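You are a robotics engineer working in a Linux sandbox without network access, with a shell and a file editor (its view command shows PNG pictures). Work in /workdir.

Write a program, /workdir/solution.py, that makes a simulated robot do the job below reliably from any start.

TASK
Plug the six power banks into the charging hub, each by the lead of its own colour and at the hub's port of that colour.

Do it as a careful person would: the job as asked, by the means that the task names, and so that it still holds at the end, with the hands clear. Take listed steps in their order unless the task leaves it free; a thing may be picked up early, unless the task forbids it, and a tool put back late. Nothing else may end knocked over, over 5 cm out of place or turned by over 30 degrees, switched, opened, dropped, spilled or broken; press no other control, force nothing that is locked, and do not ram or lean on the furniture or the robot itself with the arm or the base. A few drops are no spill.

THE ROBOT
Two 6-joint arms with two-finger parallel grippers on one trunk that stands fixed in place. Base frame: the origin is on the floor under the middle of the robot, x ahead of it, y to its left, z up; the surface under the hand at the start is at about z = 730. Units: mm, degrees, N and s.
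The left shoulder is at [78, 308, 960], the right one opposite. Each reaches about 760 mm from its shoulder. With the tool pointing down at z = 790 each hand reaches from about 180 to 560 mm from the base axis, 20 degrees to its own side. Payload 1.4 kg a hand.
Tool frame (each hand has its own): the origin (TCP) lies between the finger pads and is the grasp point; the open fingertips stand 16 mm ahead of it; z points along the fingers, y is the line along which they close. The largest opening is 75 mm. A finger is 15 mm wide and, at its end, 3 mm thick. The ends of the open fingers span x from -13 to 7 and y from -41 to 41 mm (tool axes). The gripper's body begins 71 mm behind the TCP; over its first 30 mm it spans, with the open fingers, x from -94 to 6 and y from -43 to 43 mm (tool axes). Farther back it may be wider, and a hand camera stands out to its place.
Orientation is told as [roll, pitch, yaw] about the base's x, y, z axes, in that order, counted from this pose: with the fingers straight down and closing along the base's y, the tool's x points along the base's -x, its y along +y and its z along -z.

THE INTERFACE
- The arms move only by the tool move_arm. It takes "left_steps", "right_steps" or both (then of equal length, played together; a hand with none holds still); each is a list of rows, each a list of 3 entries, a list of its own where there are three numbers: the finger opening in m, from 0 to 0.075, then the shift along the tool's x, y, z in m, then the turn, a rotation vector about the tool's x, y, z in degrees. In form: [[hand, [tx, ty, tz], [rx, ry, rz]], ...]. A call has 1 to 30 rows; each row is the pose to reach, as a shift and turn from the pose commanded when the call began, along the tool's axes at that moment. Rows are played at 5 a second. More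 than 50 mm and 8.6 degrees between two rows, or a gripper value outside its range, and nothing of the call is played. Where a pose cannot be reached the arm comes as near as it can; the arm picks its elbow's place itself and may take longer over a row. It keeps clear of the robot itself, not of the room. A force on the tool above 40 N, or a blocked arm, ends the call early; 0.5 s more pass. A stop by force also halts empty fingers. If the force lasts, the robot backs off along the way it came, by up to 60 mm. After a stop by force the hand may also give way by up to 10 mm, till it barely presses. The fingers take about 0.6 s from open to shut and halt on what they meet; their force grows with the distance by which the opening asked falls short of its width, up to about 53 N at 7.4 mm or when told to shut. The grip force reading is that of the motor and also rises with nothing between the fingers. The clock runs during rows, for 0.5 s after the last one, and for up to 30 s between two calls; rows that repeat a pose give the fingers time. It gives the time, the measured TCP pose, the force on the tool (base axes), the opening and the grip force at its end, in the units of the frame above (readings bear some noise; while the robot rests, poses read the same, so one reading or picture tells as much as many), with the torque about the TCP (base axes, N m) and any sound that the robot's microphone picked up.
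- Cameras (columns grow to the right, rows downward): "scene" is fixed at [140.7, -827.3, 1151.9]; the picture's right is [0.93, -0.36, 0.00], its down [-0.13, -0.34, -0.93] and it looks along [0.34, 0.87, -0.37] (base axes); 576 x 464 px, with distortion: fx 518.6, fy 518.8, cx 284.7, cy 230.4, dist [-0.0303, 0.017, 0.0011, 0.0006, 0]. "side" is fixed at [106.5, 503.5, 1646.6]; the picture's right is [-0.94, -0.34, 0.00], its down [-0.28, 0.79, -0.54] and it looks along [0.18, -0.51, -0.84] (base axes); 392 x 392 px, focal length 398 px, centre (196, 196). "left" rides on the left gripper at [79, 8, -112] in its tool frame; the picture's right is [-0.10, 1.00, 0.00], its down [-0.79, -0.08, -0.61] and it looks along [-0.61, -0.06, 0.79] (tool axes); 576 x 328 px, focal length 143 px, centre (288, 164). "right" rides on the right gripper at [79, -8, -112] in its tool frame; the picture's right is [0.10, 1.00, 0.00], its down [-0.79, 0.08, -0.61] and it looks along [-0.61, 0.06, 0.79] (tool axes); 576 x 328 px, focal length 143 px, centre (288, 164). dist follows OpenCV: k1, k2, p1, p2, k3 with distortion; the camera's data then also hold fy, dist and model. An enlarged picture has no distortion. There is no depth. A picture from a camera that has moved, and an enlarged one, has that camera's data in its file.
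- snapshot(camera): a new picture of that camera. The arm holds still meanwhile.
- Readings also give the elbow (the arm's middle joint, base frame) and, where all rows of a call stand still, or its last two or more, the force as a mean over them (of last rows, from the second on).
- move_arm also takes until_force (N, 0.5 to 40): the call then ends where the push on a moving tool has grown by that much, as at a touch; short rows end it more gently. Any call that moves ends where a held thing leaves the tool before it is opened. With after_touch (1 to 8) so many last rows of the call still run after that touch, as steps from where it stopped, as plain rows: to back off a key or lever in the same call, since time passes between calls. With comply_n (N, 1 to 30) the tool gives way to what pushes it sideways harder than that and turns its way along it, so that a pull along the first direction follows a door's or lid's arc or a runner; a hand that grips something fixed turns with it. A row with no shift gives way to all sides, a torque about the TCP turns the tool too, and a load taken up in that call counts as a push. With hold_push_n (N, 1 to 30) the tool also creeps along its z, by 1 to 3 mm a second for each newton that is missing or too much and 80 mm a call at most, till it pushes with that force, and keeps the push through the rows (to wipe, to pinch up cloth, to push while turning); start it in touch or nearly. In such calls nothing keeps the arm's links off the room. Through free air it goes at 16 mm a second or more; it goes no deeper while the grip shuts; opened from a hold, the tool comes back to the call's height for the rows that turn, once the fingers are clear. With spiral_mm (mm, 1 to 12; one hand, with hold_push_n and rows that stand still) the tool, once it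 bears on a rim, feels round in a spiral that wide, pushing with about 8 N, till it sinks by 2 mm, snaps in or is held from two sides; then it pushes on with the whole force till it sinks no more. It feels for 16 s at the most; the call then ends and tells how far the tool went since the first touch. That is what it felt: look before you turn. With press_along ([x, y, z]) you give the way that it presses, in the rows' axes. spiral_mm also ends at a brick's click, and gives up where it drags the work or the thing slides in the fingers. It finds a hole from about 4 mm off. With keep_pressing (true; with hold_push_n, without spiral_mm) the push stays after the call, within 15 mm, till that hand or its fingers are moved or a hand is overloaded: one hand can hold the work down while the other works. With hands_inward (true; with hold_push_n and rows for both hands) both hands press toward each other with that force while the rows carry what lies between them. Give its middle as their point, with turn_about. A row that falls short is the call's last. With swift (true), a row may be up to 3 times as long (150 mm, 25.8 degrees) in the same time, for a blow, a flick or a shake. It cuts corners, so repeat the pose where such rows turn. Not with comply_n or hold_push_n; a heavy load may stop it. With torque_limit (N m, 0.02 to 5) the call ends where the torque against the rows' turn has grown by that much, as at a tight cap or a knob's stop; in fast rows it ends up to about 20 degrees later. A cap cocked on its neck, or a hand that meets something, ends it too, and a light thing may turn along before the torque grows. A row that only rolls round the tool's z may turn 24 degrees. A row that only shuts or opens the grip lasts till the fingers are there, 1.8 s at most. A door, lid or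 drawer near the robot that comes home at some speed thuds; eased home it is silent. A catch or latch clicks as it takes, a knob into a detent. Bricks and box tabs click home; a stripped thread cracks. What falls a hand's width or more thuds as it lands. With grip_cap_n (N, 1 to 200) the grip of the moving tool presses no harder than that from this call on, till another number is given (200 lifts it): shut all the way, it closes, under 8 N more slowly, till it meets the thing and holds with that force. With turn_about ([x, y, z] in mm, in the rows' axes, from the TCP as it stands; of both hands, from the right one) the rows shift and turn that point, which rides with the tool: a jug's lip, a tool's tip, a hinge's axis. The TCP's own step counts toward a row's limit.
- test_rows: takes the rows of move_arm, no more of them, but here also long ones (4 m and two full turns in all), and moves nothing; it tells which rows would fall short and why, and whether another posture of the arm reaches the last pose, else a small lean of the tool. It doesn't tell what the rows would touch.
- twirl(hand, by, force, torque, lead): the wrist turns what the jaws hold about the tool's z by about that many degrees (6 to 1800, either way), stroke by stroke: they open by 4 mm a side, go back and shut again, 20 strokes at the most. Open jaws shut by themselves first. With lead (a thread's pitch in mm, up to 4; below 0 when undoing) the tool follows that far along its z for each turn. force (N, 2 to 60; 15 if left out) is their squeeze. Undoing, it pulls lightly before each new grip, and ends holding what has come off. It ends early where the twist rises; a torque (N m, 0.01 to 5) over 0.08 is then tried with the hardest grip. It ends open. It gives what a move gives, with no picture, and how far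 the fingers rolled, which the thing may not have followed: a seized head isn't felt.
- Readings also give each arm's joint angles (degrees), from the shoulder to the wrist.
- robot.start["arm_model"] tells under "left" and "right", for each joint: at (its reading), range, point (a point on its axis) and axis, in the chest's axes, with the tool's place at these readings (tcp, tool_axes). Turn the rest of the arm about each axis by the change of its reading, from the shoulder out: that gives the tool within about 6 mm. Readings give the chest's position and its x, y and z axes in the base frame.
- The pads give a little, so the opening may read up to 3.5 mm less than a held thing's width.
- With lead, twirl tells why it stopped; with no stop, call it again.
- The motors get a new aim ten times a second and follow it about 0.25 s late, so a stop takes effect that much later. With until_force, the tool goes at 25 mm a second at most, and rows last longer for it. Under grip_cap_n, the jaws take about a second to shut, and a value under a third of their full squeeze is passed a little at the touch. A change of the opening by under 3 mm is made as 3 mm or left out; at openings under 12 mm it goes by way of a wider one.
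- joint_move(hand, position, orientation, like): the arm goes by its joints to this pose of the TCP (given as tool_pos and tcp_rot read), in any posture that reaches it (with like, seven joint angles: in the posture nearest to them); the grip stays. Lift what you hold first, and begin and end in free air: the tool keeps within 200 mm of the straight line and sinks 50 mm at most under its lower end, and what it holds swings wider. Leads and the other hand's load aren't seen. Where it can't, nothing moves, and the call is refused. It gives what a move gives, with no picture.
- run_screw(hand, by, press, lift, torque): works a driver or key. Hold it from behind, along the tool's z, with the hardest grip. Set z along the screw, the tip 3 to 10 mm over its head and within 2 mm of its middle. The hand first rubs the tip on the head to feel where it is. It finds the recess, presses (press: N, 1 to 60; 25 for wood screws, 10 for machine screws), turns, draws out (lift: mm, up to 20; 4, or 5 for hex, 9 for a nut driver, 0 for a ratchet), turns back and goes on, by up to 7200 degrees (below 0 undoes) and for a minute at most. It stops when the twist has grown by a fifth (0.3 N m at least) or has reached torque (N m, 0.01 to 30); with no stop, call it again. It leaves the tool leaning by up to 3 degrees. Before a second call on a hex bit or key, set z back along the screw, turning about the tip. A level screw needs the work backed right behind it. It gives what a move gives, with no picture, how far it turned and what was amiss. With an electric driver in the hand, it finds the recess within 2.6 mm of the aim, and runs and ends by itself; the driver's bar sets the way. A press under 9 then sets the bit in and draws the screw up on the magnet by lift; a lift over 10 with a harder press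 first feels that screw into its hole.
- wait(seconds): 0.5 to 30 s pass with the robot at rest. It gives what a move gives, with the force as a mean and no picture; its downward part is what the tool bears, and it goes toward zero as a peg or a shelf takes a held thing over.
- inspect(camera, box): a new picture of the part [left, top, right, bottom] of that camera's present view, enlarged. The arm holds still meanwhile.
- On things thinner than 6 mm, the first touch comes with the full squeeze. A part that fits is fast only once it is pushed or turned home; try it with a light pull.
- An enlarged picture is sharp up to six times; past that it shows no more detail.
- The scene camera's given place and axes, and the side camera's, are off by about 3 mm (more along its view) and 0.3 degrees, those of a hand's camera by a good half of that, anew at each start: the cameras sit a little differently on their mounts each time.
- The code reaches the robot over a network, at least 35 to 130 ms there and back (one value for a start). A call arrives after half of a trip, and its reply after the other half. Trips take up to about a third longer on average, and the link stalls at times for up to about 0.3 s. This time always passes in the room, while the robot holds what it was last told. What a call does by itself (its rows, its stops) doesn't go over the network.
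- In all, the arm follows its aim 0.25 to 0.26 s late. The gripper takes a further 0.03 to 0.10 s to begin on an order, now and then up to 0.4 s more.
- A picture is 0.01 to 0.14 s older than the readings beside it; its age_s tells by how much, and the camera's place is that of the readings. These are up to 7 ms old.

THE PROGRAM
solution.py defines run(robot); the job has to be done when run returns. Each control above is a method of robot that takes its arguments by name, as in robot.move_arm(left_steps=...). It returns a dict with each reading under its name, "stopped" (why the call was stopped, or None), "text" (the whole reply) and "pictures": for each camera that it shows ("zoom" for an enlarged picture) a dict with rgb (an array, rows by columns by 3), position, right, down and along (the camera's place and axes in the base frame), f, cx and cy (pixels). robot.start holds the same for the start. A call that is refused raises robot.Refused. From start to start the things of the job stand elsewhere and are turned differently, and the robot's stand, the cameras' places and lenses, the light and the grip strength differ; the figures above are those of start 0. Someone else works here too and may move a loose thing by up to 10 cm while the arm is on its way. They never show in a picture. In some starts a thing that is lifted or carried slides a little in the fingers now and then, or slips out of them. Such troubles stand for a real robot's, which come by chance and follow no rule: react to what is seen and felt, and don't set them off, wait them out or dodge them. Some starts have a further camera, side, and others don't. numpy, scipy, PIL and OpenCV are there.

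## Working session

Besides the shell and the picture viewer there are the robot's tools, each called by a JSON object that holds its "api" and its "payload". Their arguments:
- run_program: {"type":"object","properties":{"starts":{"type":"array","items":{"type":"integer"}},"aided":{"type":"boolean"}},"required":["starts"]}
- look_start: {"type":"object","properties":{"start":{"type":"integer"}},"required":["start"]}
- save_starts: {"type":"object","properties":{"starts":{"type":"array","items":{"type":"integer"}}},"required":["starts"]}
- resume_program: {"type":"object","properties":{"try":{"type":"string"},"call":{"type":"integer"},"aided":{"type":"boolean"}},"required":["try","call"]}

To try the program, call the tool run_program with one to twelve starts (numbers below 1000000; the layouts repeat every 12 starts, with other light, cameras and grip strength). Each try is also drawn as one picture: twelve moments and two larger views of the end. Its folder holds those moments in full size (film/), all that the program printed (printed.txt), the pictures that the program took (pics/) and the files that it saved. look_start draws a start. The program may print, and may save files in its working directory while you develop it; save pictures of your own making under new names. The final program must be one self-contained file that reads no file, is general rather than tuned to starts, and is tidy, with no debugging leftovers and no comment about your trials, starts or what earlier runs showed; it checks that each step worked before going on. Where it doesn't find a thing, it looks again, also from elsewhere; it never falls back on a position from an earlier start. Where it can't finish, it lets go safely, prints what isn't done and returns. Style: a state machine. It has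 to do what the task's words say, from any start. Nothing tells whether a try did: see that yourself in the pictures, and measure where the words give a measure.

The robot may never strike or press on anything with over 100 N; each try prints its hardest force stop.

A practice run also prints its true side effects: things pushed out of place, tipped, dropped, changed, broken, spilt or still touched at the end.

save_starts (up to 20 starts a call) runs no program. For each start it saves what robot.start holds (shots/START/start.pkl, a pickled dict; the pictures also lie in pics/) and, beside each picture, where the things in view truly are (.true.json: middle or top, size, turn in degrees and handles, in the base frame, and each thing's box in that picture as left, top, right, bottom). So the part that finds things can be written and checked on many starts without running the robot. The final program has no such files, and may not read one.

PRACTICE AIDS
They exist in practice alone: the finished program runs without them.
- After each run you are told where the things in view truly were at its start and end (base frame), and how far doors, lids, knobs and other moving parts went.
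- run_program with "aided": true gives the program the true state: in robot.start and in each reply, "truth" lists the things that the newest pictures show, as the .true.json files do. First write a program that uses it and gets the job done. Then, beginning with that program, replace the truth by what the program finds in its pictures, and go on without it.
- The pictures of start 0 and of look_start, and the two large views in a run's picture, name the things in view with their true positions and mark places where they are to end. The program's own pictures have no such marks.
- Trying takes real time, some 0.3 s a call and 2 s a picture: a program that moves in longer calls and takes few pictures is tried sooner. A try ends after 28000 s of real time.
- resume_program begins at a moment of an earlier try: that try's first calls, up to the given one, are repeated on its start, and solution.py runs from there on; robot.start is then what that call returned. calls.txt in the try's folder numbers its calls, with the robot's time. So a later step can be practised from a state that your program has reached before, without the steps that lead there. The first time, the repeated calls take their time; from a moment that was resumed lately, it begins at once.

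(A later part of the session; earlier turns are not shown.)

```bash
cd /workdir && cat src/a_geom.py src/b_vision.py src/c_things.py
```

```text
from itertools import permutations, product

import cv2
import numpy as np
from numpy.linalg import inv, norm
from scipy.optimize import least_squares
from scipy.spatial import KDTree
from scipy.spatial.transform import Rotation


def turn(vector):
    return Rotation.from_rotvec(vector, degrees=True).as_matrix()


def turn_of(T):
    return Rotation.from_matrix(T[:3, :3]).as_rotvec(degrees=True)


def euler(roll=0.0, pitch=0.0, yaw=0.0):
    return Rotation.from_euler('xyz', [roll, pitch, yaw], degrees=True).as_matrix()


def angles(T):
    return Rotation.from_matrix(T[:3, :3]).as_euler('xyz', degrees=True)


def pose(place=(0, 0, 0), axes=None):
    T = np.eye(4)
    T[:3, 3] = place
    if axes is not None:
        T[:3, :3] = axes
    return T


def carry(T, points):
    return np.asarray(points) @ T[:3, :3].T + T[:3, 3]


def tool(place, tilt, yaw=0.0, roll=0.0):
    """A tool pose whose fingers point down, and forward by tilt degrees."""
    return pose(place, euler(roll, 0, yaw) @ euler(0, -tilt) @ np.diag([-1.0, 1.0, -1.0]))


def between(A, B, share):
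    return pose(A[:3, 3] + share * (B[:3, 3] - A[:3, 3]), turn(share * turn_of(B @ inv(A))) @ A[:3, :3])


def wrap(degrees, period=360):
    return (degrees + period / 2) % period - period / 2


class Chain:
    """The kinematics of one arm, in the base frame."""
    JOINTS = [0, 1, 3, 4, 5, 6]

    def __init__(self, model, chest):
        self.zero = np.array(model['at'])[self.JOINTS]
        self.limits = np.array(model['range'])[self.JOINTS]
        self.points = carry(chest, np.array(model['point'])[self.JOINTS])
        axes = np.array(model['axis'])[self.JOINTS] @ chest[:3, :3].T
        self.axes = axes / norm(axes, axis=1, keepdims=True)
        self.home = chest @ pose(model['tcp'], Rotation.from_matrix(np.transpose(model['tool_axes'])).as_matrix())

    def links(self, q):
        """The tool's pose, and each joint's axis and a point on it."""
        T, axes, points = np.eye(4), [], []
        for R, axis, point in zip(turn(self.axes * (q - self.zero)[:, None]), self.axes, self.points):
            axes.append(T[:3, :3] @ axis)
            points.append(carry(T, point))
            T = T @ pose(point - R @ point, R)
        return T @ self.home, np.array(axes), np.array(points)

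    def forward(self, q):
        return self.links(q)[0]

    def solve(self, goal, q):
        """The joint angles near q that come closest to the goal, and by how much they miss it."""
        for _ in range(30):
            T, axes, points = self.links(q)
            error = np.r_[goal[:3, 3] - T[:3, 3], 4 * turn_of(goal @ inv(T))]
            if norm(error) < 0.005:
                break
            J = np.r_[np.radians(np.cross(axes, T[:3, 3] - points).T), 4 * axes.T]
            step = np.linalg.solve(J.T @ J + 0.02 * np.eye(6), J.T @ error)
            q = np.clip(q + step * min(1, 20 / abs(step).max()), *self.limits.T)
        return q, norm(error)


# ---------------------------------------------------------------- pictures

COLOURS = ('red', 'orange', 'yellow', 'green', 'blue', 'purple')
HUES = np.array([2.0, 23.0, 46.0, 124.0, 221.0, 275.0])
HUE_SPANS = np.array([11.0, 11.0, 12.0, 35.0, 25.0, 25.0])
GAMMA = 1.8


def colour_cast(rgb):
    """The gain of each channel, judged by the grey parts of a picture."""
    image = rgb.astype(np.float32)
    high, low = image.max(2), image.min(2)
    grey = image[(high > 60) & (high < 235) & (high - low < 0.3 * high)]
    return np.median(grey / grey.mean(1, keepdims=True), 0)


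class View:
    """A picture with its colours sorted. T is the camera's pose in the station's frame."""

    def __init__(self, picture, cast):
        self.rgb = picture['rgb']
        self.f, self.centre = picture['f'], np.array([picture['cx'], picture['cy']])
        axes = np.stack([picture['right'], picture['down'], picture['along']], 1)
        self.read = self.T = pose(picture['position'], Rotation.from_matrix(axes).as_matrix())
        balanced = (self.rgb / cast).astype(np.float32)
        smooth = cv2.GaussianBlur(balanced, (0, 0), 0.6)
        self.hue, saturation, value = cv2.split(cv2.cvtColor(smooth / 255, cv2.COLOR_RGB2HSV))
        self.purity = saturation * value / (value + 0.06)
        off = abs(wrap(self.hue[..., None] - HUES.astype(np.float32)))
        vivid = (self.purity > 0.28) & (saturation * value > 0.06) & (off.min(2) < 25)
        self.kind = np.where(vivid, off.argmin(2), -1).astype(np.int8)
        self.light = cv2.GaussianBlur((balanced / 160) ** GAMMA * (160 / GAMMA), (0, 0), 0.6)
        self.tinted = {None: np.dstack([self.light, smooth.min(2)])}

    def layers(self, colour):
        """The light of each pixel, and how purely it shows that colour; for None, how white it is."""
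        if colour not in self.tinted:
            share = np.clip((HUE_SPANS[colour] - abs(wrap(self.hue - HUES[colour]))) / 6 + 0.5, 0, 1)
            self.tinted[colour] = np.dstack([self.light, self.purity * share]).astype(np.float32)
        return self.tinted[colour]

    def project(self, points, T=None):
        seen = carry(inv(self.T if T is None else T), points)
        return seen[..., :2] / np.maximum(seen[..., 2:], 1.0) * self.f + self.centre

    def on_level(self, pixels, z):
        """Where the rays of these pixels meet the level z."""
        flat = (np.asarray(pixels, float) - self.centre) / self.f
        rays = flat @ self.T[:3, :2].T + self.T[:3, 2]
        return self.T[:3, 3] + rays * (z - self.T[2, 3]) / np.minimum(rays[..., 2:], -1e-3)

    def patches(self):
        """The colour and the middle of each whole, four-cornered patch."""
        found = []
        for colour in range(len(COLOURS)):
            count, index, stats, _ = cv2.connectedComponentsWithStats((self.kind == colour).astype(np.uint8))
            for i, (x, y, w, h, area) in enumerate(stats[1:count], 1):
                if area < 25 or min(x, y) < 3 or x + w > index.shape[1] - 3 or y + h > index.shape[0] - 3:
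                    continue
                m = cv2.moments((index[y:y + h, x:x + w] == i).astype(np.uint8))
                fill = area ** 2 / (12 * np.sqrt(max(m['mu20'] * m['mu02'] - m['mu11'] ** 2, 1e-6)))
                if 0.97 < fill < 1.08:
                    found.append((colour, np.array([x + m['m10'] / area, y + m['m01'] / area])))
        return found


def rounded_box(low, high, radius):
    """Points whose hull is a box, or a flat plate, with rounded edges."""
    low, high = np.array(low, float), np.array(high, float)
    radii = np.minimum(radius, (high - low) / 2)
    arc = np.radians(np.linspace(0, 90, 5))
    ball = np.array([[np.cos(u) * np.cos(v), np.sin(u) * np.cos(v), np.sin(v)] for u in arc for v in arc])
    if radius and not radii.all():
        ball = np.zeros((5, 3))
        ball[:, radii > 0] = np.stack([np.cos(arc), np.sin(arc)], 1)
    signs = np.array(np.meshgrid(*[[-1, 1]] * 3)).reshape(3, -1, 1).transpose(1, 2, 0)
    points = (low + high) / 2 + signs * ((high - low) / 2 - radii + ball * radii)
    return np.unique(points.reshape(-1, 3).round(3), axis=0)


class Part:
    """A convex solid of one colour, a hole in that colour, or (with no colour) a thin bright rim."""

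    def __init__(self, solid, colour, hole=False, shown=None, faint=0.25):
        self.solid, self.colour, self.sign, self.shown, self.faint = solid, colour, -1 if hole else 1, shown, faint

    def outline(self, view, T, spacing=1.5):
        """Points on the silhouette: in the part's frame, in the picture, their normals, pixels per mm."""
        seen = carry(inv(view.T) @ T, self.solid)
        if seen[:, 2].min() < 25:
            return None
        pixels = seen[:, :2] / seen[:, 2:] * view.f + view.centre
        size = np.array(view.kind.shape[::-1])
        if (pixels.max(0) < 0).any() or (pixels.min(0) > size).any():
            return None
        ring = cv2.convexHull(pixels.astype(np.float32), returnPoints=False)[:, 0]
        ring = np.r_[ring, ring[0]]
        run = np.r_[0, np.cumsum(norm(np.diff(pixels[ring], axis=0), axis=1))]
        step = max(spacing * view.f / seen[:, 2].mean(), 2.0)
        marks = np.arange(step / 2, run[-1], step)
        i = np.searchsorted(run, marks) - 1
        a, b, t = ring[i], ring[i + 1], (marks - run[i]) / (run[i + 1] - run[i])
        t = t / seen[b, 2] / (t / seen[b, 2] + (1 - t) / seen[a, 2])
        points = self.solid[a] + t[:, None] * (self.solid[b] - self.solid[a])
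        side = pixels[b] - pixels[a]
        normals = side[:, ::-1] * [1, -1] / norm(side, axis=1, keepdims=True)
        scale = view.f / (seen[a, 2] + t * (seen[b, 2] - seen[a, 2]))
        pixels = view.project(carry(T, points))
        keep = (pixels > 5).all(1) & (pixels < size - 6).all(1)
        if self.shown:
            keep &= self.shown(points)
        return (points[keep], pixels[keep], normals[keep], scale[keep]) if keep.any() else None


class Edges:
    """The outline of a part as it is found in a view, within reach mm of where it is expected."""

    def __init__(self, view, part, outline, reach):
        points, pixels, normals, scale = outline
        span = int(max(2, np.ceil(reach * scale.mean())))
        flank = int(np.clip(round(0.5 * scale.mean()), 2, 3))
        steps = np.arange(-span - flank - 1, span + flank + 2)
        across = pixels[:, None] + steps[:, None] * normals[:, None] * part.sign
        along = normals[:, None, ::-1] * [-1, 1]
        layers = sum(cv2.remap(view.layers(part.colour), (across + k * along).astype(np.float32), None,
                               cv2.INTER_LINEAR, borderMode=cv2.BORDER_REPLICATE) for k in (-1, 0, 1)) / 3
        profile, mid = layers[..., 3], np.arange(flank + 1, len(steps) - flank - 1)
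        if part.colour is None:
            far = max(2, round(1.1 * scale.mean()))
            ground = np.maximum(*[profile[:, np.clip(mid + k, 0, len(steps) - 1)] for k in (-far, far)])
            peak = cv2.GaussianBlur(profile, (0, 1), max(0.6, 0.25 * scale.mean()))
            good = peak[:, mid] - ground > 5 + 0.08 * ground
            strength = 1.0
        else:
            peak = norm(np.gradient(layers[..., :3], axis=1), axis=2)
            inner, outer = profile[:, mid - flank], profile[:, mid + flank]
            good = (inner > part.faint) & (inner - outer > 0.6 * part.faint) & (outer < 0.6 * inner)
            strength = peak[:, mid] * (inner - outer)
        good &= (peak[:, mid] >= peak[:, mid - 1]) & (peak[:, mid] > peak[:, mid + 1])
        best = mid[np.where(good, strength / (1 + (2 * steps[mid] / span) ** 2), -1).argmax(1)]
        a, b, c = (peak[np.arange(len(best)), best + k] for k in (-1, 0, 1))
        shift = (steps[best] + np.clip(0.5 * (a - c) / np.minimum(a - 2 * b + c, -1e-3), -0.6, 0.6)) * part.sign
        found = good.any(1)
        self.view, self.part, self.sought = view, part, len(found)
        self.points, self.normals, self.scale = points[found], normals[found], scale[found]
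        self.pixels = (pixels + shift[:, None] * normals)[found]

    def misfit(self, T):
        return ((self.view.project(carry(T, self.points)) - self.pixels) * self.normals).sum(1)


class Fit:
    """Finds the numbers x, each within about its spread of zero, that lay the parts onto the views.

    place(x, view) gives the pose of the parts for that view.
    """

    def __init__(self, views, parts, place, spread, reaches):
        spread = np.asarray(spread, float)
        self.x, self.matched, self.share, self.edges = np.zeros(len(spread)), 0, 0.0, []
        for reach in reaches:
            self.edges = [Edges(view, part, outline, reach) for view in views for part in parts
                          if (outline := part.outline(view, place(self.x, view)))]
            if not sum(len(edges.points) for edges in self.edges):
                self.matched, self.share = 0, 0.0
                return

            def misfit(x):
                poses = {view: place(x, view) for view in views}
                return np.concatenate([edges.misfit(poses[edges.view]) for edges in self.edges])

            scale = np.concatenate([edges.scale for edges in self.edges])
            start = misfit(self.x)
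            J = np.stack([(misfit(self.x + 0.02 * d) - start) / 0.02 for d in np.diag(spread)], 1)
            step = np.zeros(len(spread))
            for softness in (0.6, 0.4, 0.25, 0.25):
                weight = 1.5 / (1 + ((start + J @ step) / np.maximum(softness * reach * scale, 0.4)) ** 2) ** 2
                step = -np.linalg.solve((J.T * weight) @ J + np.eye(len(spread)),
                                        (J.T * weight) @ start + self.x / spread)
            self.x = self.x + step * spread
            self.matched = int((abs(start + J @ step) < np.maximum(0.3 * scale, 0.7)).sum())
            self.share = self.matched / sum(edges.sought for edges in self.edges)


# ---------------------------------------------------------------- the things
# The station's frame has its origin on the table under the middle of the hub's front, x into the hub, z up.

PORT_HEIGHT = 33.0
LEAD_LENGTH = 440.0
HUB_PORTS = (2.5 - np.arange(6)) * 36.0
BANK_PORTS = np.array([265.0, 220.0, 175.0, -175.0, -220.0, -265.0])
LABELS = np.array([[0, y, 11.8] for y in HUB_PORTS] + [[15.0, y, 54.85] for y in HUB_PORTS])
FURNITURE = [rounded_box([-1, -114, 0], [110, 114, 56], 0)] + [
    rounded_box([-4, y - 71, 0], [110, y + 71, 46], 0) for y in (220, -220)]


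class Shape:
    """A kind of plug. Its frame lies in the middle of its body, with x toward the metal tip."""

    def __init__(self, name, size, shell, force):
        self.name, self.half, self.seated, self.force = name, np.array(size) / 2, shell - 0.5, force
        self.tip = np.array([size[0] / 2 + shell, 0, 0])
        self.body = rounded_box(-self.half, self.half, 2.2)
        self.bounds = rounded_box(-self.half - [10, 0, 0], self.half + [shell, 0, 0], 0)


LARGE = Shape('large', (25.7, 15.9, 8.9), 9.0, 22)
SMALL = Shape('small', (23.8, 12.35, 8.0), 6.5, 21)


def hub_parts(colours):
    parts = []
    for y, colour in zip(HUB_PORTS, colours):
        parts.append(Part(rounded_box([0, y - 12, 5.45], [0, y + 12, 18.2], 3.8), colour))
        parts.append(Part(rounded_box([5.65, y - 12, 54.85], [24.3, y + 12, 54.85], 3.9), colour))
        parts.append(Part(rounded_box([0, y - 6.93, PORT_HEIGHT - 3.27], [0, y + 6.93, PORT_HEIGHT + 3.27], 0), None))
    return parts


def bank_parts(y, colour):
    return [Part(rounded_box([0, y - 5.35, PORT_HEIGHT - 2.55], [0, y + 5.35, PORT_HEIGHT + 2.55], 0), colour, hole=True),
            Part(rounded_box([0, y - 11.85, 21.3], [94.5, y + 11.85, 44.6], 3.0), colour,
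                 shown=lambda points: (points[:, 2] > 34) | (points[:, 0] < 1.5))]


def match_labels(view):
    """Lays the hub's two rows of labels onto the patches of a view.

    Gives a score, the camera's pose that goes with it, and for each label that is seen its colour and pixel.
    """
    patches = view.patches()
    best = (0, None, {})
    if len(patches) < 6:
        return best
    colours, pixels = (np.array(column) for column in zip(*patches))
    spots = view.on_level(pixels, LABELS[0, 2])
    for a, b in np.ndindex(len(spots), len(spots)):
        line = spots[a] - spots[b]
        if line[1] <= 1.5 * abs(line[0]) or colours[a] == colours[b]:
            continue
        facing = euler(yaw=np.degrees(np.arctan2(line[0], line[1])))
        for apart in range(2, 6):
            stretch = (HUB_PORTS[0] - HUB_PORTS[apart]) / norm(line)
            for first in range(6 - apart if 0.8 < stretch < 1.25 else 0):
                T = pose(LABELS[first] + facing @ (view.T[:3, 3] - spots[a]) * stretch, facing @ view.T[:3, :3])
                off = norm(view.project(LABELS, T)[:, None] - pixels, axis=2) * norm(LABELS[first] - T[:3, 3]) / view.f
                nearest, hit = off.argmin(1), off.min(1) < 8
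                same = (colours[nearest[:6]] == colours[nearest[6:]])[hit[:6] & hit[6:]]
                score = hit.sum() + same.sum() - 3 * (~same).sum() - off.min(1)[hit].mean() / 8
                if score > best[0]:
                    best = (score, T, {k: patches[nearest[k]] for k in np.flatnonzero(hit)})
    return best
```

```bash
cd /workdir && cat src/d_arm.py src/e_survey.py src/f_plugs.py
```

```text
# ---------------------------------------------------------------- the arms

STIFFNESS = np.radians([80, 80, 80, 10, 10, 10])  # N m for each degree that a joint lags its aim
OPEN = 75.0
TABLE_LEVEL = 730.0
CORNER = np.array([7.0, 0, 16])  # the lowest place of the fingertips, with the tool tilted forward


def fingers(opening):
    """Points on each of the two fingers, in the tool's frame."""
    up = np.arange(0, 88, 4.0)
    thickness = np.interp(up, [0, 27, 60, 87], [2.5, 8.5, 21, 26])
    one = np.concatenate([np.stack([7 - deep * (14 + 0.9 * up), opening / 2 + out * thickness, 16 - up], 1)
                          for deep in (0, 0.5, 1) for out in (0, 1)])
    return [one, one * [1, -1, 1]]


class Trouble(Exception):
    """A step that did not work."""


class Arm:
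    """One arm. Its poses are true ones in the station's frame: the readings, corrected by the joints' offsets."""

    def __init__(self, robot, side):
        start = robot.start
        self.robot, self.side, self.sign = robot, side, 1 if side == 'left' else -1
        self.chain = Chain(start['arm_model'][side], pose(start['chest position'], np.transpose(start['chest axes'])))
        self.station = pose([0, 0, TABLE_LEVEL])
        self.offsets = self.usual_offsets = np.zeros(6)
        self.opening, self.heard_pop = OPEN, False
        self.take(start)
        self.aim = self.read
        picture = start['pictures'][side]
        self.cast = colour_cast(picture['rgb'])
        self.lens = View(picture, self.cast)
        self.mount = inv(self.read) @ self.lens.read

    def take(self, reply):
        self.read = pose(reply[self.side + '_tool_pos'], euler(*reply[self.side + '_tcp_rot'])) @ tool((0, 0, 0), 0)
        self.q = self.chain.solve(self.read, np.array(reply[self.side + '_joint angles'])[Chain.JOINTS])[0]
        self.gap = reply[self.side + '_finger_gap']
        self.stopped = reply['stopped']
        self.snapped = 'snap' in reply.get('heard', '')
        self.heard_pop |= 'pop' in reply.get('heard', '')

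    def correction(self, q, offsets=None):
        """Turns a pose that is read at the joint angles q into the true one."""
        offsets = self.offsets if offsets is None else offsets
        return inv(self.station) @ self.chain.forward(q + offsets) @ inv(self.chain.forward(q))

    def where(self):
        return self.correction(self.q) @ self.read

    def fingertips(self):
        return carry(self.where(), CORNER)

    def joints(self, T):
        return self.chain.solve(self.station @ T, self.q + self.offsets)[0] - self.offsets

    def reserve(self, T):
        """By how many degrees the joints stay clear of their limits and of a straight elbow; below 0 out of reach."""
        goal = self.station @ T
        swing = self.sign * np.degrees(np.arctan2(*(self.chain.points[0] - goal[:3, 3])[1::-1] * [1, -1]))
        q, miss = self.chain.solve(goal, np.array([swing, 40, 90, 30, 90, 0.0]))
        return -miss if miss > 0.5 else min(abs(q[:, None] - self.chain.limits).min() - 8, q[2] - 35)

    def within_reach(self, T):
        """That pose, drawn toward the middle of the arm's range till the arm reaches it."""
        easy = carry(inv(self.station), [380, self.sign * 280, 900])
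        for _ in range(40):
            if self.reserve(T) >= 0:
                break
            T = pose((easy - T[:3, 3]) * [1, 1, 0] * 0.06) @ T
        return T

    def room(self, T, opening, solids):
        """How near the hand would come to the boxes around these solids."""
        camera = self.mount[:3, 3] + np.mgrid[-1:2, -1:2, -1:2].reshape(3, -1).T * 18
        points = carry(T, np.concatenate(fingers(opening) + [camera]))
        return min(norm(points - np.clip(points, solid.min(0), solid.max(0)), axis=1).min() for solid in solids)

    def play(self, aims, may_stall=False):
        """Commands these poses (as they would be read), one to a row where the step allows it."""
        aims = [row for start, goal in zip([self.aim] + aims, aims) for row in self.line(start, goal, 45)]
        for first in range(0, len(aims), 30):
            steps = [inv(self.aim) @ aim for aim in aims[first:first + 30]]
            rows = [[self.opening / 1000, (step[:3, 3] / 1000).tolist(), turn_of(step).tolist()] for step in steps]
            self.take(self.robot.move_arm(**{self.side + '_steps': rows}))
            self.aim = self.read if self.stopped else self.aim @ steps[-1]
            if self.stopped and not (may_stall and 'blocked' in self.stopped):
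                raise Trouble(f'the {self.side} arm was stopped: {self.stopped}')

    def line(self, start, goal, pace):
        count = int(np.ceil(max(norm(goal[:3, 3] - start[:3, 3]) / pace, norm(turn_of(goal @ inv(start))) / 7.5, 0.1)))
        return [between(start, goal, k / count) for k in range(1, count + 1)]

    def move(self, *goals, pace=35.0, lead=0.0, rest=1):
        """Goes through the goals in straight lines, pace mm to a row. The joints aim past them by lead."""
        aims = [self.aim]
        for goal in goals:
            aims += self.line(aims[-1], self.chain.forward(self.joints(goal) + lead), pace)
        self.play(aims[1:] + aims[-1:] * rest)

    def lead_for(self, force, point):
        """How far the joints must aim past their place for the point to push with that force."""
        _, axes, points = self.chain.links(self.q + self.offsets)
        return np.cross(axes, carry(self.station, point) - points) @ (self.station[:3, :3] @ force) / 1000 / STIFFNESS

    def register(self, view, parts, reaches=(5, 3, 1.5, 0.7), least=60):
        """Refines the joints' offsets for this posture by the parts of the station that the view shows."""
        fit = Fit([view], parts, lambda x, _: view.T @ inv(self.correction(view.q, self.offsets + x) @ view.read),
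                  np.full(6, 0.5), reaches)
        if fit.matched >= least:
            self.offsets = self.offsets + fit.x
            view.T = self.correction(view.q) @ view.read
        return fit.matched >= least

    def grip(self, opening):
        self.opening = opening
        self.play([self.aim] * 3)

    def look(self, target, zoom):
        size = np.array(self.lens.kind.shape[::-1])
        box = np.round(size / zoom)
        corner = np.clip(np.round(self.lens.project(target, self.where() @ self.mount) - box / 2), 0, size - box)
        reply = self.robot.inspect(camera=self.side, box=np.r_[corner, corner + box].astype(int).tolist())
        view = View(reply['pictures']['zoom'], self.cast)
        view.q, view.T = self.q, self.correction(self.q) @ view.read
        view.fingers = [carry(inv(self.mount), finger) for finger in fingers(self.gap)]
        return view


class Station:
    """Finds the hub and the banks, and by them the offsets of the arms' joints."""

    def __init__(self, arms):
        self.arms = arms
        self.sightings = []
        self.hub_colours = None
        self.bank_ports = {}
        self.parts = []

    def sight(self, arm, view):
        """Finds the hub in a view, and keeps the place of its labels there for the calibration."""
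        score, T, labels = match_labels(view)
        colours = self.hub_colours or [labels.get(k, labels.get(k + 6, [None]))[0] for k in range(6)]
        missing = set(range(6)) - set(colours)
        if score < 6 or len(missing) > 1 or len(missing) != colours.count(None):
            return False
        colours = [missing.pop() if colour is None else int(colour) for colour in colours]
        marks, pixels = LABELS[list(labels)], np.array([pixel for _, pixel in labels.values()])

        def swung(x):
            return pose(x[:3] + T[:3, 3], turn(x[3:]) @ T[:3, :3])

        T = view.T = swung(least_squares(lambda x: np.r_[(view.project(marks, swung(x)) - pixels).ravel(), x / 10],
                                         np.zeros(6), loss='soft_l1').x)
        fit = Fit([view], hub_parts(colours), lambda x, _: T @ inv(swung(x)), [4, 4, 4, 1, 1, 1], (3, 2, 1, 0.7))
        if fit.matched < 250:
            return False
        view.T = swung(fit.x)
        if self.hub_colours is None:
            self.hub_colours, self.parts = colours, hub_parts(colours)
            rough = view.read @ inv(view.T)
            for each in self.arms:
                each.station = pose([*rough[:2, 3], each.station[2, 3]], euler(yaw=angles(rough)[2]))
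        self.sightings.append((arm, view, marks, view.project(marks)))
        self.calibrate()
        return True

    def calibrate(self):
        def misfit(x):
            for arm, offsets in zip(self.arms, x[4:].reshape(2, 6)):
                arm.station = pose(x[:3], euler(yaw=x[3]))
                arm.offsets = arm.usual_offsets = offsets
            seen = [(view.project(marks, arm.correction(view.q) @ view.read) - pixels).ravel() * 200 / view.f
                    for arm, view, marks, pixels in self.sightings]
            return np.concatenate(seen + [x[4:] / 2, [(x[2] - TABLE_LEVEL) / 3]])

        left, right = self.arms
        guess = np.r_[left.station[:3, 3], angles(left.station)[2], left.usual_offsets, right.usual_offsets]
        misfit(least_squares(misfit, guess, loss='soft_l1').x)

    def sight_banks(self, view):
        """Finds the banks in a view. Each one that shows gives the place of the port of its colour."""
        for slot in BANK_PORTS:
            face = np.array([[0, slot + y, z] for y in (-8, -4, 0, 4, 8) for z in (26, 39, 42)])
            kinds = cv2.remap(view.kind, view.project(face)[None].astype(np.float32), None, cv2.INTER_NEAREST, borderValue=-1)
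            votes = np.bincount(kinds[kinds >= 0], minlength=len(COLOURS))
            colour = int(votes.argmax())
            if votes.max() >= 9 and colour not in self.bank_ports:
                fit = Fit([view], bank_parts(slot, colour), lambda x, _: pose(x), [2, 2, 1], (4, 2, 1, 0.7))
                if fit.matched >= 30:
                    self.bank_ports[colour] = slot
                    self.parts += bank_parts(slot, colour)


# ---------------------------------------------------------------- plugs on the table

UP = np.array([0, 0, 1.0])
ABOUT = pose(axes=euler(yaw=180))
STEP = 4.0
SHOWN = 0.45  # the share of its outline by which a plug counts as seen


class Plan:
    """The table as seen from straight above, one mm to a cell: the colour of what lies on it.

    What the view hides is filled in from an earlier plan. plugged are the colours of leads with an end in a port.
    """
    LOW, HIGH = np.array([-400, -420]), np.array([0, 400])
    BARE, UNSEEN = -1, -2

    def __init__(self, view, solids, plugged=(), earlier=None):
        kind = view.kind.copy()
        for solid in solids + [carry(view.T, finger) for finger in view.fingers]:
            if carry(inv(view.T), solid)[:, 2].min() > 5:
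                corners = np.clip(view.project(solid), -2e4, 2e4).astype(np.int32)
                cv2.fillConvexPoly(kind, cv2.convexHull(corners), self.UNSEEN)
        x, y = np.mgrid[self.LOW[0]:self.HIGH[0], self.LOW[1]:self.HIGH[1]]
        pixels = view.project(np.stack([x, y, np.full_like(x, 4)], -1)).astype(np.float32)
        self.view = view
        self.kind = self.seen = cv2.remap(kind, pixels, None, cv2.INTER_NEAREST, borderValue=self.UNSEEN)
        if earlier:
            self.kind = np.where(self.seen == self.UNSEEN, earlier.kind, self.seen)
        self.plugged = np.isin(self.kind, plugged)
        self.raised = self.plugged * np.interp(x, [-110, -60], [0, 1]).astype(np.float32)

    def at(self, points, layer=None):
        cells = np.clip(np.round(points[..., :2] - self.LOW).astype(int), 0, self.HIGH - self.LOW - 1)
        return (self.kind if layer is None else layer)[cells[..., 0], cells[..., 1]]

    def crowding(self, colour):
        """For each cell, how much the other leads would be in the way of taking a plug of that colour there."""
        others = (self.kind != colour) * (0.5 * (self.kind >= 0) + 0.5 * self.plugged + self.raised)
        others = np.where(self.kind == self.UNSEEN, 0.08, others)
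        return 20 * (cv2.blur(others, (45, 49)) + cv2.blur(others, (21, 35)))

    def lumps(self, colour):
        """Places where that colour is wider than a cable, but narrower than a cloth."""
        mask = (self.seen == colour).astype(np.float32)
        seen = cv2.blur((self.seen != self.UNSEEN).astype(np.float32), (61, 61))
        density = cv2.GaussianBlur(mask, (0, 0), 3.5) * (cv2.blur(mask, (61, 61)) < 0.42 * seen)
        for _ in range(12):
            cell = np.unravel_index(density.argmax(), density.shape)
            if density[cell] < 0.68:
                return
            cv2.circle(density, (int(cell[1]), int(cell[0])), 15, 0, -1)
            yield self.LOW + cell

    def strands(self, colour):
        """Level poses along the cable of that colour, where it runs singly and straight."""
        own = np.argwhere(self.kind == colour) + self.LOW
        found = []
        for near in KDTree(own).query_ball_point(own[np.unique(own // 7, axis=0, return_index=True)[1]], 11):
            if 45 < len(near) < 135:
                (thin, long), axes = np.linalg.eigh(np.cov(own[near].T))
                if thin < 3.4 and long > 26:
                    yaw = wrap(np.degrees(np.arctan2(axes[1, 1], axes[0, 1])), 180)
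                    found.append(pose([*own[near].mean(0), 0], euler(yaw=yaw)))
        return found

    def follow(self, colour, start):
        """Follows the cable of that colour from a level pose backward, also under other cables.

        Gives a place for every step of its course, as far as it shows.
        """
        worth = cv2.GaussianBlur((self.kind == colour) - 1.0 * (self.kind == self.BARE), (0, 0), 1) - 0.1
        bends = np.arange(-24, 25, 6)
        paths, headings, scores, peaks = start[None, None, :3, 3], angles(start)[2:] + 180, np.zeros(1), np.zeros(1)
        best = 0, paths[0]
        while len(paths) and paths.shape[1] < LEAD_LENGTH / STEP:
            parents, bend = np.repeat(np.arange(len(paths)), len(bends)), np.tile(bends, len(paths))
            headings = headings[parents] + bend
            places = paths[parents, -1] + STEP * np.stack([np.cos(np.radians(headings)), np.sin(np.radians(headings)), 0 * bend], 1)
            scores = scores[parents] + self.at(places, worth) - (bend / 26) ** 2
            peaks = np.maximum(peaks[parents], scores)
            order = np.flatnonzero(scores > peaks - 4)
            order = order[np.argsort(-scores[order])]
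            cell = (places[order, 0] // 2 * 1000 + places[order, 1] // 2) * 100 + headings[order] % 360 // 12
            keep = order[np.sort(np.unique(cell, return_index=True)[1])[:800]]
            paths = np.concatenate([paths[parents[keep]], places[keep, None]], 1)
            headings, scores, peaks = headings[keep], scores[keep], peaks[keep]
            if len(keep) and scores[0] > best[0]:
                best = scores[0], paths[0]
        return best[1]

    def course(self, colour):
        """The longest stretch of the cable of that colour that can be followed."""
        strands = self.strands(colour)
        return max((np.r_[self.follow(colour, spot @ ABOUT)[:0:-1], self.follow(colour, spot)]
                    for spot in strands[::len(strands) // 8 + 1]),
                   key=lambda line: (self.at(line) == colour).sum(), default=np.zeros((0, 3)))

    def best_lay(self, colour, shape, middle):
        """The pose near middle at which a plug of that shape explains the colours best, and its score."""
        length, width = shape.half[:2]
        along = np.linspace(-length + 2, length - 2, 7)
        body = [(u, v) for u in along for v in np.linspace(-width + 1.2, width - 1.2, 4)]
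        beside = [(u, v) for u in along for v in (-width - 3.5, width + 3.5)]
        beside += [(-length - u, v) for u in (5, 8) for v in (-6, 6)]
        ahead = [(length + u, v) for u in (5, 7, 9) for v in (-3, 0, 3)]
        cable = [(-length - u, 0) for u in (3, 5, 7, 9, 11, 13)]
        groups = ((body, 1.0), (beside, -0.7), (ahead, -0.4), (cable, 0.4))
        points = np.concatenate([group for group, _ in groups])
        weights = np.concatenate([np.full(len(group), weight / len(group)) for group, weight in groups])
        yaws = np.arange(-180, 180, 7.5)
        turned = points @ turn(np.outer(yaws, [0, 0, 1]))[:, :2, :2].transpose(0, 2, 1)
        places = middle + np.mgrid[-9:10:1.5, -9:10:1.5].reshape(2, -1).T
        kinds = self.at(places[:, None, None] + turned, self.seen)
        scores = np.where(kinds == colour, 1.0, np.where(kinds == self.BARE, 0.0, 0.4)) @ weights
        place, yaw = np.unravel_index(scores.argmax(), scores.shape)
        return pose([*places[place], shape.half[2]], euler(yaw=yaws[yaw])), scores.max()

    def plugs(self, colour):
        """The plugs of that colour, surest first."""
        found = []
        for middle in self.lumps(colour):
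            for shape in (LARGE, SMALL):
                T, score = self.best_lay(colour, shape, middle)
                if score > 0.8:
                    plug = Plug(colour, shape, T)
                    plug.T, share = plug.fit(self.view, T, UP, [3, 3, 6, 4, 3, 8], (3, 2, 1.2, 0.8), faint=0.25)
                    plug.trust, plug.plan = share + score / 2, self
                    found.append(plug)
        kept = []
        for plug in sorted(found, key=lambda plug: -plug.trust):
            if plug.trust > 0.9 and all(norm(plug.T[:3, 3] - other.T[:3, 3]) > 14 for other in kept):
                kept.append(plug)
        return kept


class Plug:
    def __init__(self, colour, shape, T):
        self.colour, self.shape, self.T, self.trust, self.plan = colour, shape, T, 0.0, None

    def fit(self, view, start, known, spread, reaches, faint):
        """Fits a pose to the plug's outline, hardly moving it along the unit vector known.

        Gives the pose, and the share of the outline that was found.
        """
        def place(x, _=None):
            return pose(x[:3] - 0.9 * known * (known @ x[:3])) @ start @ pose(axes=turn(x[3:]))

        fit = Fit([view], [Part(self.shape.body, self.colour, faint=faint)], place, spread, reaches)
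        return place(fit.x), fit.share

    def contrast(self, view, T):
        """How much more of the plug's colour lies inside its outline than just outside."""
        tint = np.clip((view.layers(self.colour)[..., 3] - 0.04) / 0.08, 0, 1)
        corners = np.clip(view.project(carry(T, self.shape.body)), -2e3, 2e3).astype(np.int32)
        inside = cv2.fillConvexPoly(np.zeros(tint.shape, np.uint8), cv2.convexHull(corners), 1)
        size = 2 * round(2 * view.f / norm(T[:3, 3] - view.T[:3, 3])) + 1
        return cv2.mean(tint, inside)[0] - cv2.mean(tint, cv2.dilate(inside, np.ones((size, size))) - inside)[0]

    def search(self, view, shifts, pitches, rolls=(0,), distance_known=False):
        """Measures the pose in a near view, trying it shifted and turned. Gives the share of the outline found."""
        ray = self.T[:3, 3] - view.T[:3, 3]
        found = []
        for shift, pitch, roll in product(shifts, pitches, rolls):
            T, share = self.fit(view, self.T @ pose(shift, euler(roll, pitch)), distance_known * ray / norm(ray),
                                [4, 4, 4, 2, 5, 3], (4, 2.5, 1.5, 0.8, 0.5), faint=0.09)
            change = norm(T[:3, 3] - self.T[:3, 3]) + norm(turn_of(inv(self.T) @ T) * [0.2, 1, 1]) / 2
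            found.append((share + self.contrast(view, T) - change / 80, share, T))
        _, share, T = max(found, key=lambda each: each[0])
        if share >= SHOWN:
            self.T = T
        return share
```

```bash
cd /workdir && cat src/g_grasp.py; sed -n 1,300p src/h_job.py
```

```text
# ---------------------------------------------------------------- ways to take hold

def flat(T):
    """That pose, laid level on the table."""
    return pose([*T[:2, 3], 0], euler(yaw=angles(T)[2]))


def cells(T, along, across, step=1.0):
    """The cells of a rectangle in a level frame: their own two coordinates, and their places."""
    u, v = np.mgrid[along[0]:along[1] + step / 2:step, across[0]:across[1] + step / 2:step]
    return u, v, carry(T, np.stack([u, v, 0 * u], -1))


def clutter(plan, frame, opening, own):
    """How much fingers that come down at this frame would meet cables. own tells the places that are to be gripped."""
    half = opening / 2
    u, v, places = cells(frame, (-14, 30), (-half - 10, half + 10))
    under = np.interp(abs(v), [half, half + 4.5, half + 5], [1, 0.1, 0]) * np.interp(u, [-4, -3, 8, 16, 17], [0, 1, 1, 0.3, 0])
    return (~own(places) * ((plan.at(places) >= 0) * under / 10 + plan.at(places, plan.raised) / 16)).sum()


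def astray(places):
    """How far these places lie outside the part of the table where a plug is easy to take."""
    return norm(places[..., :2] - np.clip(places[..., :2], [-290, -275], [-75, 275]), axis=-1)


class Grasp:
    """A way to take a plug. Its spot is where the fingertips shut, in the level frame of the plug.

    They come down sweep mm ahead of it and go back from there, which shoves other cables off the plug.
    Only a firm grasp, on the back of the body, is good for plugging in. The others serve to shift the plug.
    """

    def __init__(self, plug, spot=None, play=14.0, sweep=0.0):
        self.plug, self.sweep = plug, sweep
        self.firm = spot is None
        self.spot = pose([5 - plug.shape.half[0], 0, 0]) if self.firm else spot
        self.width = 2 * plug.shape.half[1]
        self.opening = self.width + play

    def frame(self, T=None):
        """The spot, at the level of the plug's underside, for the plug as it lies or at the pose T."""
        T = self.plug.T if T is None else T
        level = carry(T, self.spot[:3, 3])[2] - abs(T[2, 1:3]) @ self.plug.shape.half[1:]
        return pose(level * UP) @ flat(T) @ self.spot

    def tool_pose(self, height, ahead=0.0, T=None):
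        pitch = np.clip(angles(self.plug.T if T is None else T)[1], -4, 16)
        return self.frame(T) @ tool([ahead, 0, height], 30 - self.firm * pitch) @ pose(-CORNER)

    def own(self, places):
        """Which of these places show the plug, or its cable right behind it."""
        plug, (u, v, _) = self.plug, np.moveaxis(carry(inv(flat(self.plug.T)), places), -1, 0)
        return (plug.plan.at(places) == plug.colour) & (u < plug.shape.half[0] + 4) & (abs(v) < plug.shape.half[1] + 3)

    def snag(self):
        """How far the plug must be drawn back to come out from under other cables."""
        tip, half = self.plug.shape.tip[0], self.plug.shape.half[1]
        u, _, places = cells(flat(self.plug.T), (min(self.spot[0, 3] + self.sweep + 4, tip + 12), tip + 12), (-half - 2, half + 2))
        crossing = u[(self.plug.plan.at(places) >= 0) & ~self.own(places)]
        return tip + 15 - crossing.min() if len(crossing) > 8 else 0.0

    def shove(self):
        """How far the fingers would shove a lead that is plugged in."""
        plan, back = self.plug.plan, self.snag() + 5
        u, _, places = cells(self.frame(), (-back, self.sweep), (-self.opening / 2, self.opening / 2))
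        met = u[plan.at(places, plan.plugged) & ~self.own(places)]
        return np.median(met) + back if len(met) > 20 else 0.0

    def cost(self):
        met = clutter(self.plug.plan, self.frame() @ pose([self.sweep, 0, 0]), self.opening, self.own)
        return met + 3 * (not self.firm) + self.sweep / 25 + self.shove() / 14 + (14 - self.opening + self.width) / 12


def grasps(plug):
    """The ways to take a plug that lies on the table."""
    length = plug.shape.half[0]
    return ([Grasp(plug, play=play, sweep=sweep) for play in (14, 9) for sweep in range(0, 41, 5)]
            + [Grasp(plug, pose([along, 0, 0]) @ ABOUT, play) for play in (14, 9) for along in (length - 6, 9 - length)])


class Tug:
    """A way to draw a plug into the open by its cable: the level pose where that is pinched, and the way it is pulled."""
    OPENING, HEIGHT = 18.0, 12.0

    def __init__(self, spot, way, cost):
        self.spot, self.way, self.cost = spot, way, cost

    def tool_pose(self, height, share=0.0):
        return pose(share * self.way) @ self.spot @ tool([0, 0, height], 10) @ pose(-CORNER)


def tugs(plan, colour, line, anchor):
    """The tugs that move the plug at the start of a cable's course, best first. anchor is the port that holds its other end.

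    No tug takes the fingers across a lead that is plugged in, and none draws its own lead tight.
    """
    crowding = plan.crowding(colour)
    fence = cv2.dilate((plan.plugged & (plan.kind != colour)).astype(np.uint8), np.ones((9, 9)))
    crossings = np.flatnonzero(plan.at(line, fence))
    fence = cv2.dilate(fence, np.ones((11, 11)))
    ways = np.array([euler(yaw=heading) @ [length, 0, 0] for heading in range(0, 360, 15) for length in range(40, 201, 20)])
    found = []
    for i in range(14, len(line) - 2, 2):
        place, along = line[i], line[i - 2] - line[i + 2]
        spot = pose(place, euler(yaw=wrap(np.degrees(np.arctan2(along[1], along[0])), 180)))
        pivot = crossings[crossings < i].max(initial=0)
        goals = place + ways
        reach = norm(goals - line[pivot], axis=1)
        gain = reach - STEP * (i - pivot)
        landings = (line[np.clip(gain // STEP, 0, pivot).astype(int)]
                    + (goals - line[pivot]) * (np.maximum(gain - STEP * pivot, 0) / np.maximum(reach, 1))[:, None])
        good = (gain > 25) & (goals[:, 0] < -60) & (astray(goals) < 70) & ~plan.at(np.linspace(place, goals, 30), fence).any(0)
        if anchor is not None:
            good &= norm(goals - anchor, axis=1) < max(norm(place - anchor) + 12, LEAD_LENGTH - STEP * i - 50)
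        met = clutter(plan, spot, Tug.OPENING, lambda at: (plan.at(at) == colour) & (abs(carry(inv(spot), at)[..., 1]) < 5))
        buckling = 2 * ((crossings > i) & (crossings < i + 25)).any()
        costs = (plan.at(landings, crowding) + astray(landings) / 6 + astray(goals) / 40 + norm(ways, axis=1) / 80
                 - 4 * gain / norm(ways, axis=1) + met + buckling + i / 60 + 5 * (plan.at(place) != colour))
        found += [Tug(spot, way, cost) for way, cost in zip(ways[good], costs[good])]
    return sorted(found, key=lambda tug: tug.cost)


# ---------------------------------------------------------------- the job

CARRY_HEIGHT = 60.0
NARROW = 2.0
MOST_SETBACKS = 10
AWKWARD = 5.0  # the cost of a grasp above which the plug is first tugged into the open


class End:
    """One end of a lead, with the port that it belongs in. plug is how it lies, if that is known; place is where it last did."""

    def __init__(self, colour, shape, port):
        self.colour, self.shape, self.port = colour, shape, np.array([0, port, PORT_HEIGHT])
        self.name = f'{COLOURS[colour]} {shape.name} plug'
        self.staged = pose((CARRY_HEIGHT - PORT_HEIGHT) * UP) @ self.at_port(-45)
        self.plug = self.place = self.partner = None
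        self.seated = self.pushed = False
        self.setbacks = self.moves = self.misgrips = self.repeats = 0

    def at_port(self, depth):
        """The plug's pose in line with its port, with its tip that far in."""
        return pose(self.port + [depth, 0, 0] - self.shape.tip)

    def port_grasp(self, depth):
        return Grasp(Plug(self.colour, self.shape, self.at_port(depth)), play=11)

    def would_bury(self, other):
        """Whether the cable is likely to lie on the other plug once this one is in its port."""
        a, b, t = self.port[1], self.partner.port[1], np.linspace(0, np.pi / 2, 15)
        course = np.stack([-15 - 130 * np.sin(t), a + (b - a) * (1 - np.cos(t)) / 2], 1)
        return norm(course - other.place[:2], axis=1).min() < 30

    def hampers(self, other):
        """How much it hampers the other plug if this one is plugged in first: by its cable, or on its way."""
        if other.place is None:
            return 0
        ys = self.port[1], self.partner.port[1]
        spanned = min(ys) - 20 < other.place[1] < max(ys) + 20
        passed = not self.seated and self.place is not None and (self.place[1] - other.place[1]) * (ys[0] - other.place[1]) < 0
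        return 0.5 * self.would_bury(other) + 0.25 * spanned + 0.15 * passed

    def depth_in(self, view):
        """How far the plug is in its port, by where a view from above shows the back of its body; None if it doesn't."""
        length, width, height = self.shape.half
        u, v, places = cells(self.at_port(self.shape.seated) @ pose([-length, 0, 0.8 - height]),
                             (-11, 10), (-width - 4, width + 4), 0.25)
        own = cv2.remap(view.kind, view.project(places).astype(np.float32), None, cv2.INTER_NEAREST, borderValue=-1) == self.colour
        wide = own.sum(1) * 0.25 > width + 3.3
        if wide.sum() < 10:
            return None
        back = wide.argmax()
        middle = np.median(v[back:back + 16][own[back:back + 16]])
        return self.shape.seated + u[back, 0] - 1.2 if back and abs(middle) < 3 else None


class Job:
    """The state machine. Each state is a method that does one step, checks it and returns the next state."""

    def __init__(self, robot):
        self.robot = robot
        self.arms = [Arm(robot, side) for side in ('left', 'right')]
        self.station = Station(self.arms)
        self.ends = []
        self.arm = self.end = self.plan = self.grasp = self.tug = self.held = self.drop = self.lead = self.seat_view = None
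        self.setbacks = self.tries = 0
        self.reviewed = True

    def run(self, state=None):
        state = state or self.survey
        while state:
            checkpoint(self, state)  #D
            try:
                state = state()
            except (Trouble, self.robot.Refused) as trouble:
                print(f'{self.end.name if self.end else state.__name__}: {trouble}')
                dbg('TROUBLE', trouble)  #D
                self.setbacks += 1
                if self.end:
                    self.end.setbacks += 1
                state = self.recover if self.setbacks < 60 else None
        for end in self.ends:
            if not end.seated:
                print(f'Not done: the {end.name} is not in its port.')

    # ---- helpers

    def park(self, arm):
        arm.opening = OPEN
        arm.move(inv(arm.station) @ tool([330, arm.sign * 400, 930], 10), pace=45, rest=0)

    def use(self, arm):
        """Makes this the working arm, with the other one out of its way."""
        for other in self.arms:
            if other is not arm and self.arm is not arm:
                self.park(other)
        self.arm = arm
        return arm

    def nearer_arm(self, y):
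        """The arm on whose side that place lies. Near the middle, the working arm will do."""
        side = carry(self.arms[0].station, [0, y, 0])[1]
        return self.arm if self.arm and self.arm.sign * side > -100 else self.arms[int(side < 0)]

    def open_ends(self):
        return [end for end in self.ends if not end.seated and end.setbacks + end.moves / 2 < MOST_SETBACKS]

    def next_ends(self):
        """The open ends of the lead that has been begun, or else all of them."""
        ends = self.open_ends()
        return ([end for end in ends if self.end in (end, end.partner)]
                or [end for end in ends if end.partner.seated and end.setbacks < 4] or ends)

    def solids(self):
        return FURNITURE + [carry(end.at_port(end.shape.seated), end.shape.bounds) for end in self.ends if end.seated]

    def chart(self, view):
        self.plan = Plan(view, self.solids(), [end.colour for end in self.ends if end.seated], self.plan)
        return self.plan

    def look_down(self, place, tilt=-3):
        """Goes to a standpoint over the table, and gives the plan with what shows from there."""
        arm = self.use(self.nearer_arm(place[1]))
        arm.offsets, arm.opening = arm.usual_offsets, OPEN
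        arm.move(arm.within_reach(tool(place, tilt)), pace=45)
        view = arm.look(carry(arm.where(), [0, 0, place[2]]) * [1, 1, 0] - [5, 0, 0], 2)
        arm.register(view, self.station.parts)
        return self.chart(view)

    def can_serve(self, arm, end):
        return arm.reserve(end.port_grasp(end.shape.seated).tool_pose(0)) >= 0

    def can_take(self, arm, grasp, T=None):
        return (arm.room(grasp.tool_pose(0, grasp.sweep, T), grasp.opening, self.solids()) > 3
                and min(arm.reserve(grasp.tool_pose(height, grasp.sweep, T)) for height in (0, CARRY_HEIGHT)) >= 0)

    def free_place(self):
        """A level pose for the plug on a clear part of the table, where a serving arm can take it again."""
        end, grasp, plug = self.end, self.grasp, self.grasp.plug
        servers = [arm for arm in self.arms if self.can_serve(arm, end)]
        places = np.mgrid[-216:-64:8, -280:281:8].reshape(2, -1).T
        other = end.partner.port if end.partner.seated or end.partner.place is None else end.partner.place
        apart = norm(places - other[:2], axis=1)
        cost = (self.plan.at(places, self.plan.crowding(end.colour)) + abs(places - [-120, end.port[1]]) @ [1 / 150, 1 / 300]
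                + np.maximum(apart - 260, 0) / 20 + 3 * (apart < 40) + 3 * (norm(places - plug.T[:2, 3], axis=1) < 30))
        for share in (0, 0.3, 0.6):
            for x, y in places[np.argsort(cost)[:600:3]]:
                place = pose([x, y, plug.shape.half[2]], euler(yaw=share * angles(plug.T)[2]))
                if self.can_take(self.arm, grasp, place) and (share or any(self.can_take(arm, Grasp(plug), place) for arm in servers)):
                    return place
        return pose(plug.shape.half * UP) @ flat(plug.T)

    def travel(self, goal):
        """Carries the plug to a tool pose, in an arch that keeps its lead off the others."""
        start = self.arm.where()
        rise = pose(np.clip(norm(goal[:2, 3] - start[:2, 3]) / 2 - 20, 0, 90) * UP)
        self.arm.move(*[self.arm.within_reach(rise @ between(start, goal, share)) for share in (0.25, 0.85)], goal, pace=25)
        self.check_grip()

    def holding(self):
        return self.arm.opening == 0 and self.arm.gap > self.grasp.width - 3.5

    def check_grip(self):
        if not self.holding():
            raise Trouble('it is no longer in the fingers')

    def measure_lying(self):
        """Measures the plug under the open fingers, and gives where they are from their spot."""
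        plug = self.grasp.plug
        expected = plug.T
        view = self.arm.look(plug.T[:3, 3], 5)
        share = plug.search(view, [(0, 0, 0), (0, 0, 3)], (0, 9))
        if share < 0.72:
            plug.T = expected
            share = plug.search(view, [(0, 0, 0), (0, 0, 3)], (0, 9), (-45, 0, 45, 90))
        if share < 0.6:
            plug.T = expected
            share = plug.search(view, product(range(-16, 17, 8), range(-12, 13, 6), [0]), [0])
        error = carry(inv(self.grasp.frame()), self.arm.fingertips())
        dbg('  lying %.2f' % share, plug.T[:3, 3] - expected[:3, 3], plug.T[2, 3].round(1), angles(plug.T), 'corner', error, mark(view, plug))  #D
        if share < SHOWN or abs(plug.T[2, 3]) > 22:
            raise Trouble('it is not where it was seen')
        return error

    def measure_held(self, shifts, pitches):
        """Finds how the plug sits in the fingers, by the picture that was taken for this."""
        view, hand = self.seat_view
        plug = Plug(self.end.colour, self.end.shape, hand @ self.held)
        share = plug.search(view, shifts, pitches, distance_known=True)
        change = inv(hand @ self.held) @ plug.T  #D
        self.held = inv(hand) @ plug.T
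        dbg('  held %.2f' % share, change[:3, 3], angles(change), 'gap', self.arm.gap, 'seat', self.seat(), mark(view, plug))  #D
        return share >= SHOWN

    def seat(self):
        """How the held plug is off a firm grasp: its shift and its turn."""
        off = Grasp(Plug(self.end.colour, self.end.shape, pose())).tool_pose(0) @ self.held
        return np.r_[off[:3, 3], angles(off)]

    def tip_offset(self):
        """Looks at the port, and gives where the held plug's tip is from its mouth."""
        arm = self.arm
        self.check_grip()
        view = arm.look(self.end.port - [0, 0, 5], 3)
        ok = arm.register(view, self.station.parts, (2, 1, 0.6), least=35)
        offset = carry(arm.where() @ self.held, self.end.shape.tip) - self.end.port
        dbg('  tip', offset, mark(view, Plug(self.end.colour, self.end.shape, arm.where() @ self.held)), '' if ok else 'UNREG')  #D
        return offset

    def depth(self):
        """How far the held plug's tip is past the line of the ports."""
        return carry(self.arm.where() @ self.held, self.end.shape.tip)[0]

    def joints_at(self, depth):
        """The joint angles that put the held plug in line with its port, with its tip that far in."""
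        return self.arm.joints(self.end.at_port(depth) @ inv(self.held))

    def touch(self, depths, force):
        """Draws the tip back, and brings it up to the port through these depths, in the end with a light force."""
        arm = self.arm
        sway = np.eye(6)[0] * np.sign(self.joints_at(-12) - self.joints_at(0)) * 0.7
        aims = [self.joints_at(depth) + self.lead + sway * np.clip(-depth / 4 - 2, 0, 1) for depth in depths]
        push = arm.lead_for([1, 0, 0], self.end.port)
        arm.play([arm.chain.forward(q) for q in aims + [aims[-1] + push * each for each in force]])

    def press(self, depth, force):
        """Aims the tip at that depth, and lets a force along the port rise and fall again.

        The force points a little down, which keeps a bank in its rack.
        """
        q, lead = self.joints_at(depth) + self.lead, self.arm.lead_for([force, 0, -0.13 * max(force, 0)], self.end.port)
        shares = (0.15, 0.3, 0.45, 0.6, 0.7, 0.8, 0.9, 1, 1, 0.8, 0.6, 0.4, 0.2, 0.1, 0.1)
        self.arm.play([self.arm.chain.forward(q + lead * share) for share in shares], may_stall=True)

    # ---- states

    def survey(self):
        """Finds the hub, calibrates both arms by it, and finds the banks."""
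        station = self.station
        for y, x in ((-20, 400), (-140, 400), (80, 400), (-80, 330), (40, 330), (-260, 380)):
            if station.hub_colours is None:
                arm = self.use(self.arms[1])
                arm.move(arm.within_reach(inv(arm.station) @ tool([x, y, 900], 30)))
                station.sight(arm, arm.look(carry(inv(arm.station), [x + 140, y, 750]), 1.6))
        if station.hub_colours is None:
            raise Trouble('the hub does not show')
        higher = 15 * self.setbacks
        for arm in self.arms[::-1]:
            self.use(arm)
            seen = 0
            for x, y, z, tilt, yaw in ((-70, 60, 120, 35, 0), (-90, 20, 90, 40, 15), (-90, 200, 130, 25, -20)):
                arm.move(arm.within_reach(tool([x, arm.sign * y, z + higher], tilt, arm.sign * yaw)))
                seen += station.sight(arm, arm.look([0, 0, 25], 2))
            if seen < 2:
                raise Trouble(f'the hub does not show from the {arm.side}')
            for y in (200, 240):
                arm.move(arm.within_reach(tool([-90, arm.sign * y, 130 + higher], 30)))
                view = arm.look([0, arm.sign * 160, 30], 2)
                arm.register(view, hub_parts(station.hub_colours))
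                station.sight_banks(view)
                if sum(arm.sign * port > 0 for port in station.bank_ports.values()) == 3:
                    break
        if len(station.bank_ports) < len(COLOURS):
            raise Trouble('not all banks show')
        for port, colour in zip(HUB_PORTS, station.hub_colours):
            pair = End(colour, LARGE, port), End(colour, SMALL, station.bank_ports[colour])
            pair[0].partner, pair[1].partner = pair[::-1]
            self.ends += pair
        return self.scan

    def scan(self):
        """Looks over the table for the plugs that come next, and from more standpoints while none of their leads is whole."""
        self.held = None
        if any(arm.heard_pop for arm in self.arms):
            return self.review
        sought, side = self.next_ends(), self.arm.sign
        standpoints = [(min(end.place[0] + 30, -60), end.place[1], 170) for end in sought if end.place is not None and len(sought) < 3]
        standpoints += [(x, side * y, z) for x, z, ys in ((-120, 170, (200, 50, -50, -200)), (-230, 170, (-220, 0, 220)),
                                                         (-40, 130, (290, 140, 20, -100, -290))) for y in ys]
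        for end in sought:
            end.plug = None
        for count, place in enumerate(standpoints):
            if (any if count > 4 else all)(end.plug and (end.partner.plug or end.partner not in sought) for end in sought):
                break
            plan = self.look_down(place, np.interp(place[0], [-230, -120, -60, -40], [-12, -3, -3, 12]))
            for colour in {end.colour for end in sought}:
                for plug in plan.plugs(colour):
                    for end in sought:
                        if (end.colour, end.shape) == (colour, plug.shape) and (not end.plug or plug.trust > end.plug.trust):
                            end.plug, end.place = plug, plug.T[:3, 3]
        return self.choose

    def choose(self):
        """Picks the lead to go on with, so that none ends up under many others, and the end of it that goes first.

        An end that is hard to get at goes first, while the lead can still be tugged freely. Otherwise the large plug
        does, as the hub bears a pull better than a bank, unless its cable would bury the small one.
        """
        sought = self.next_ends()
```

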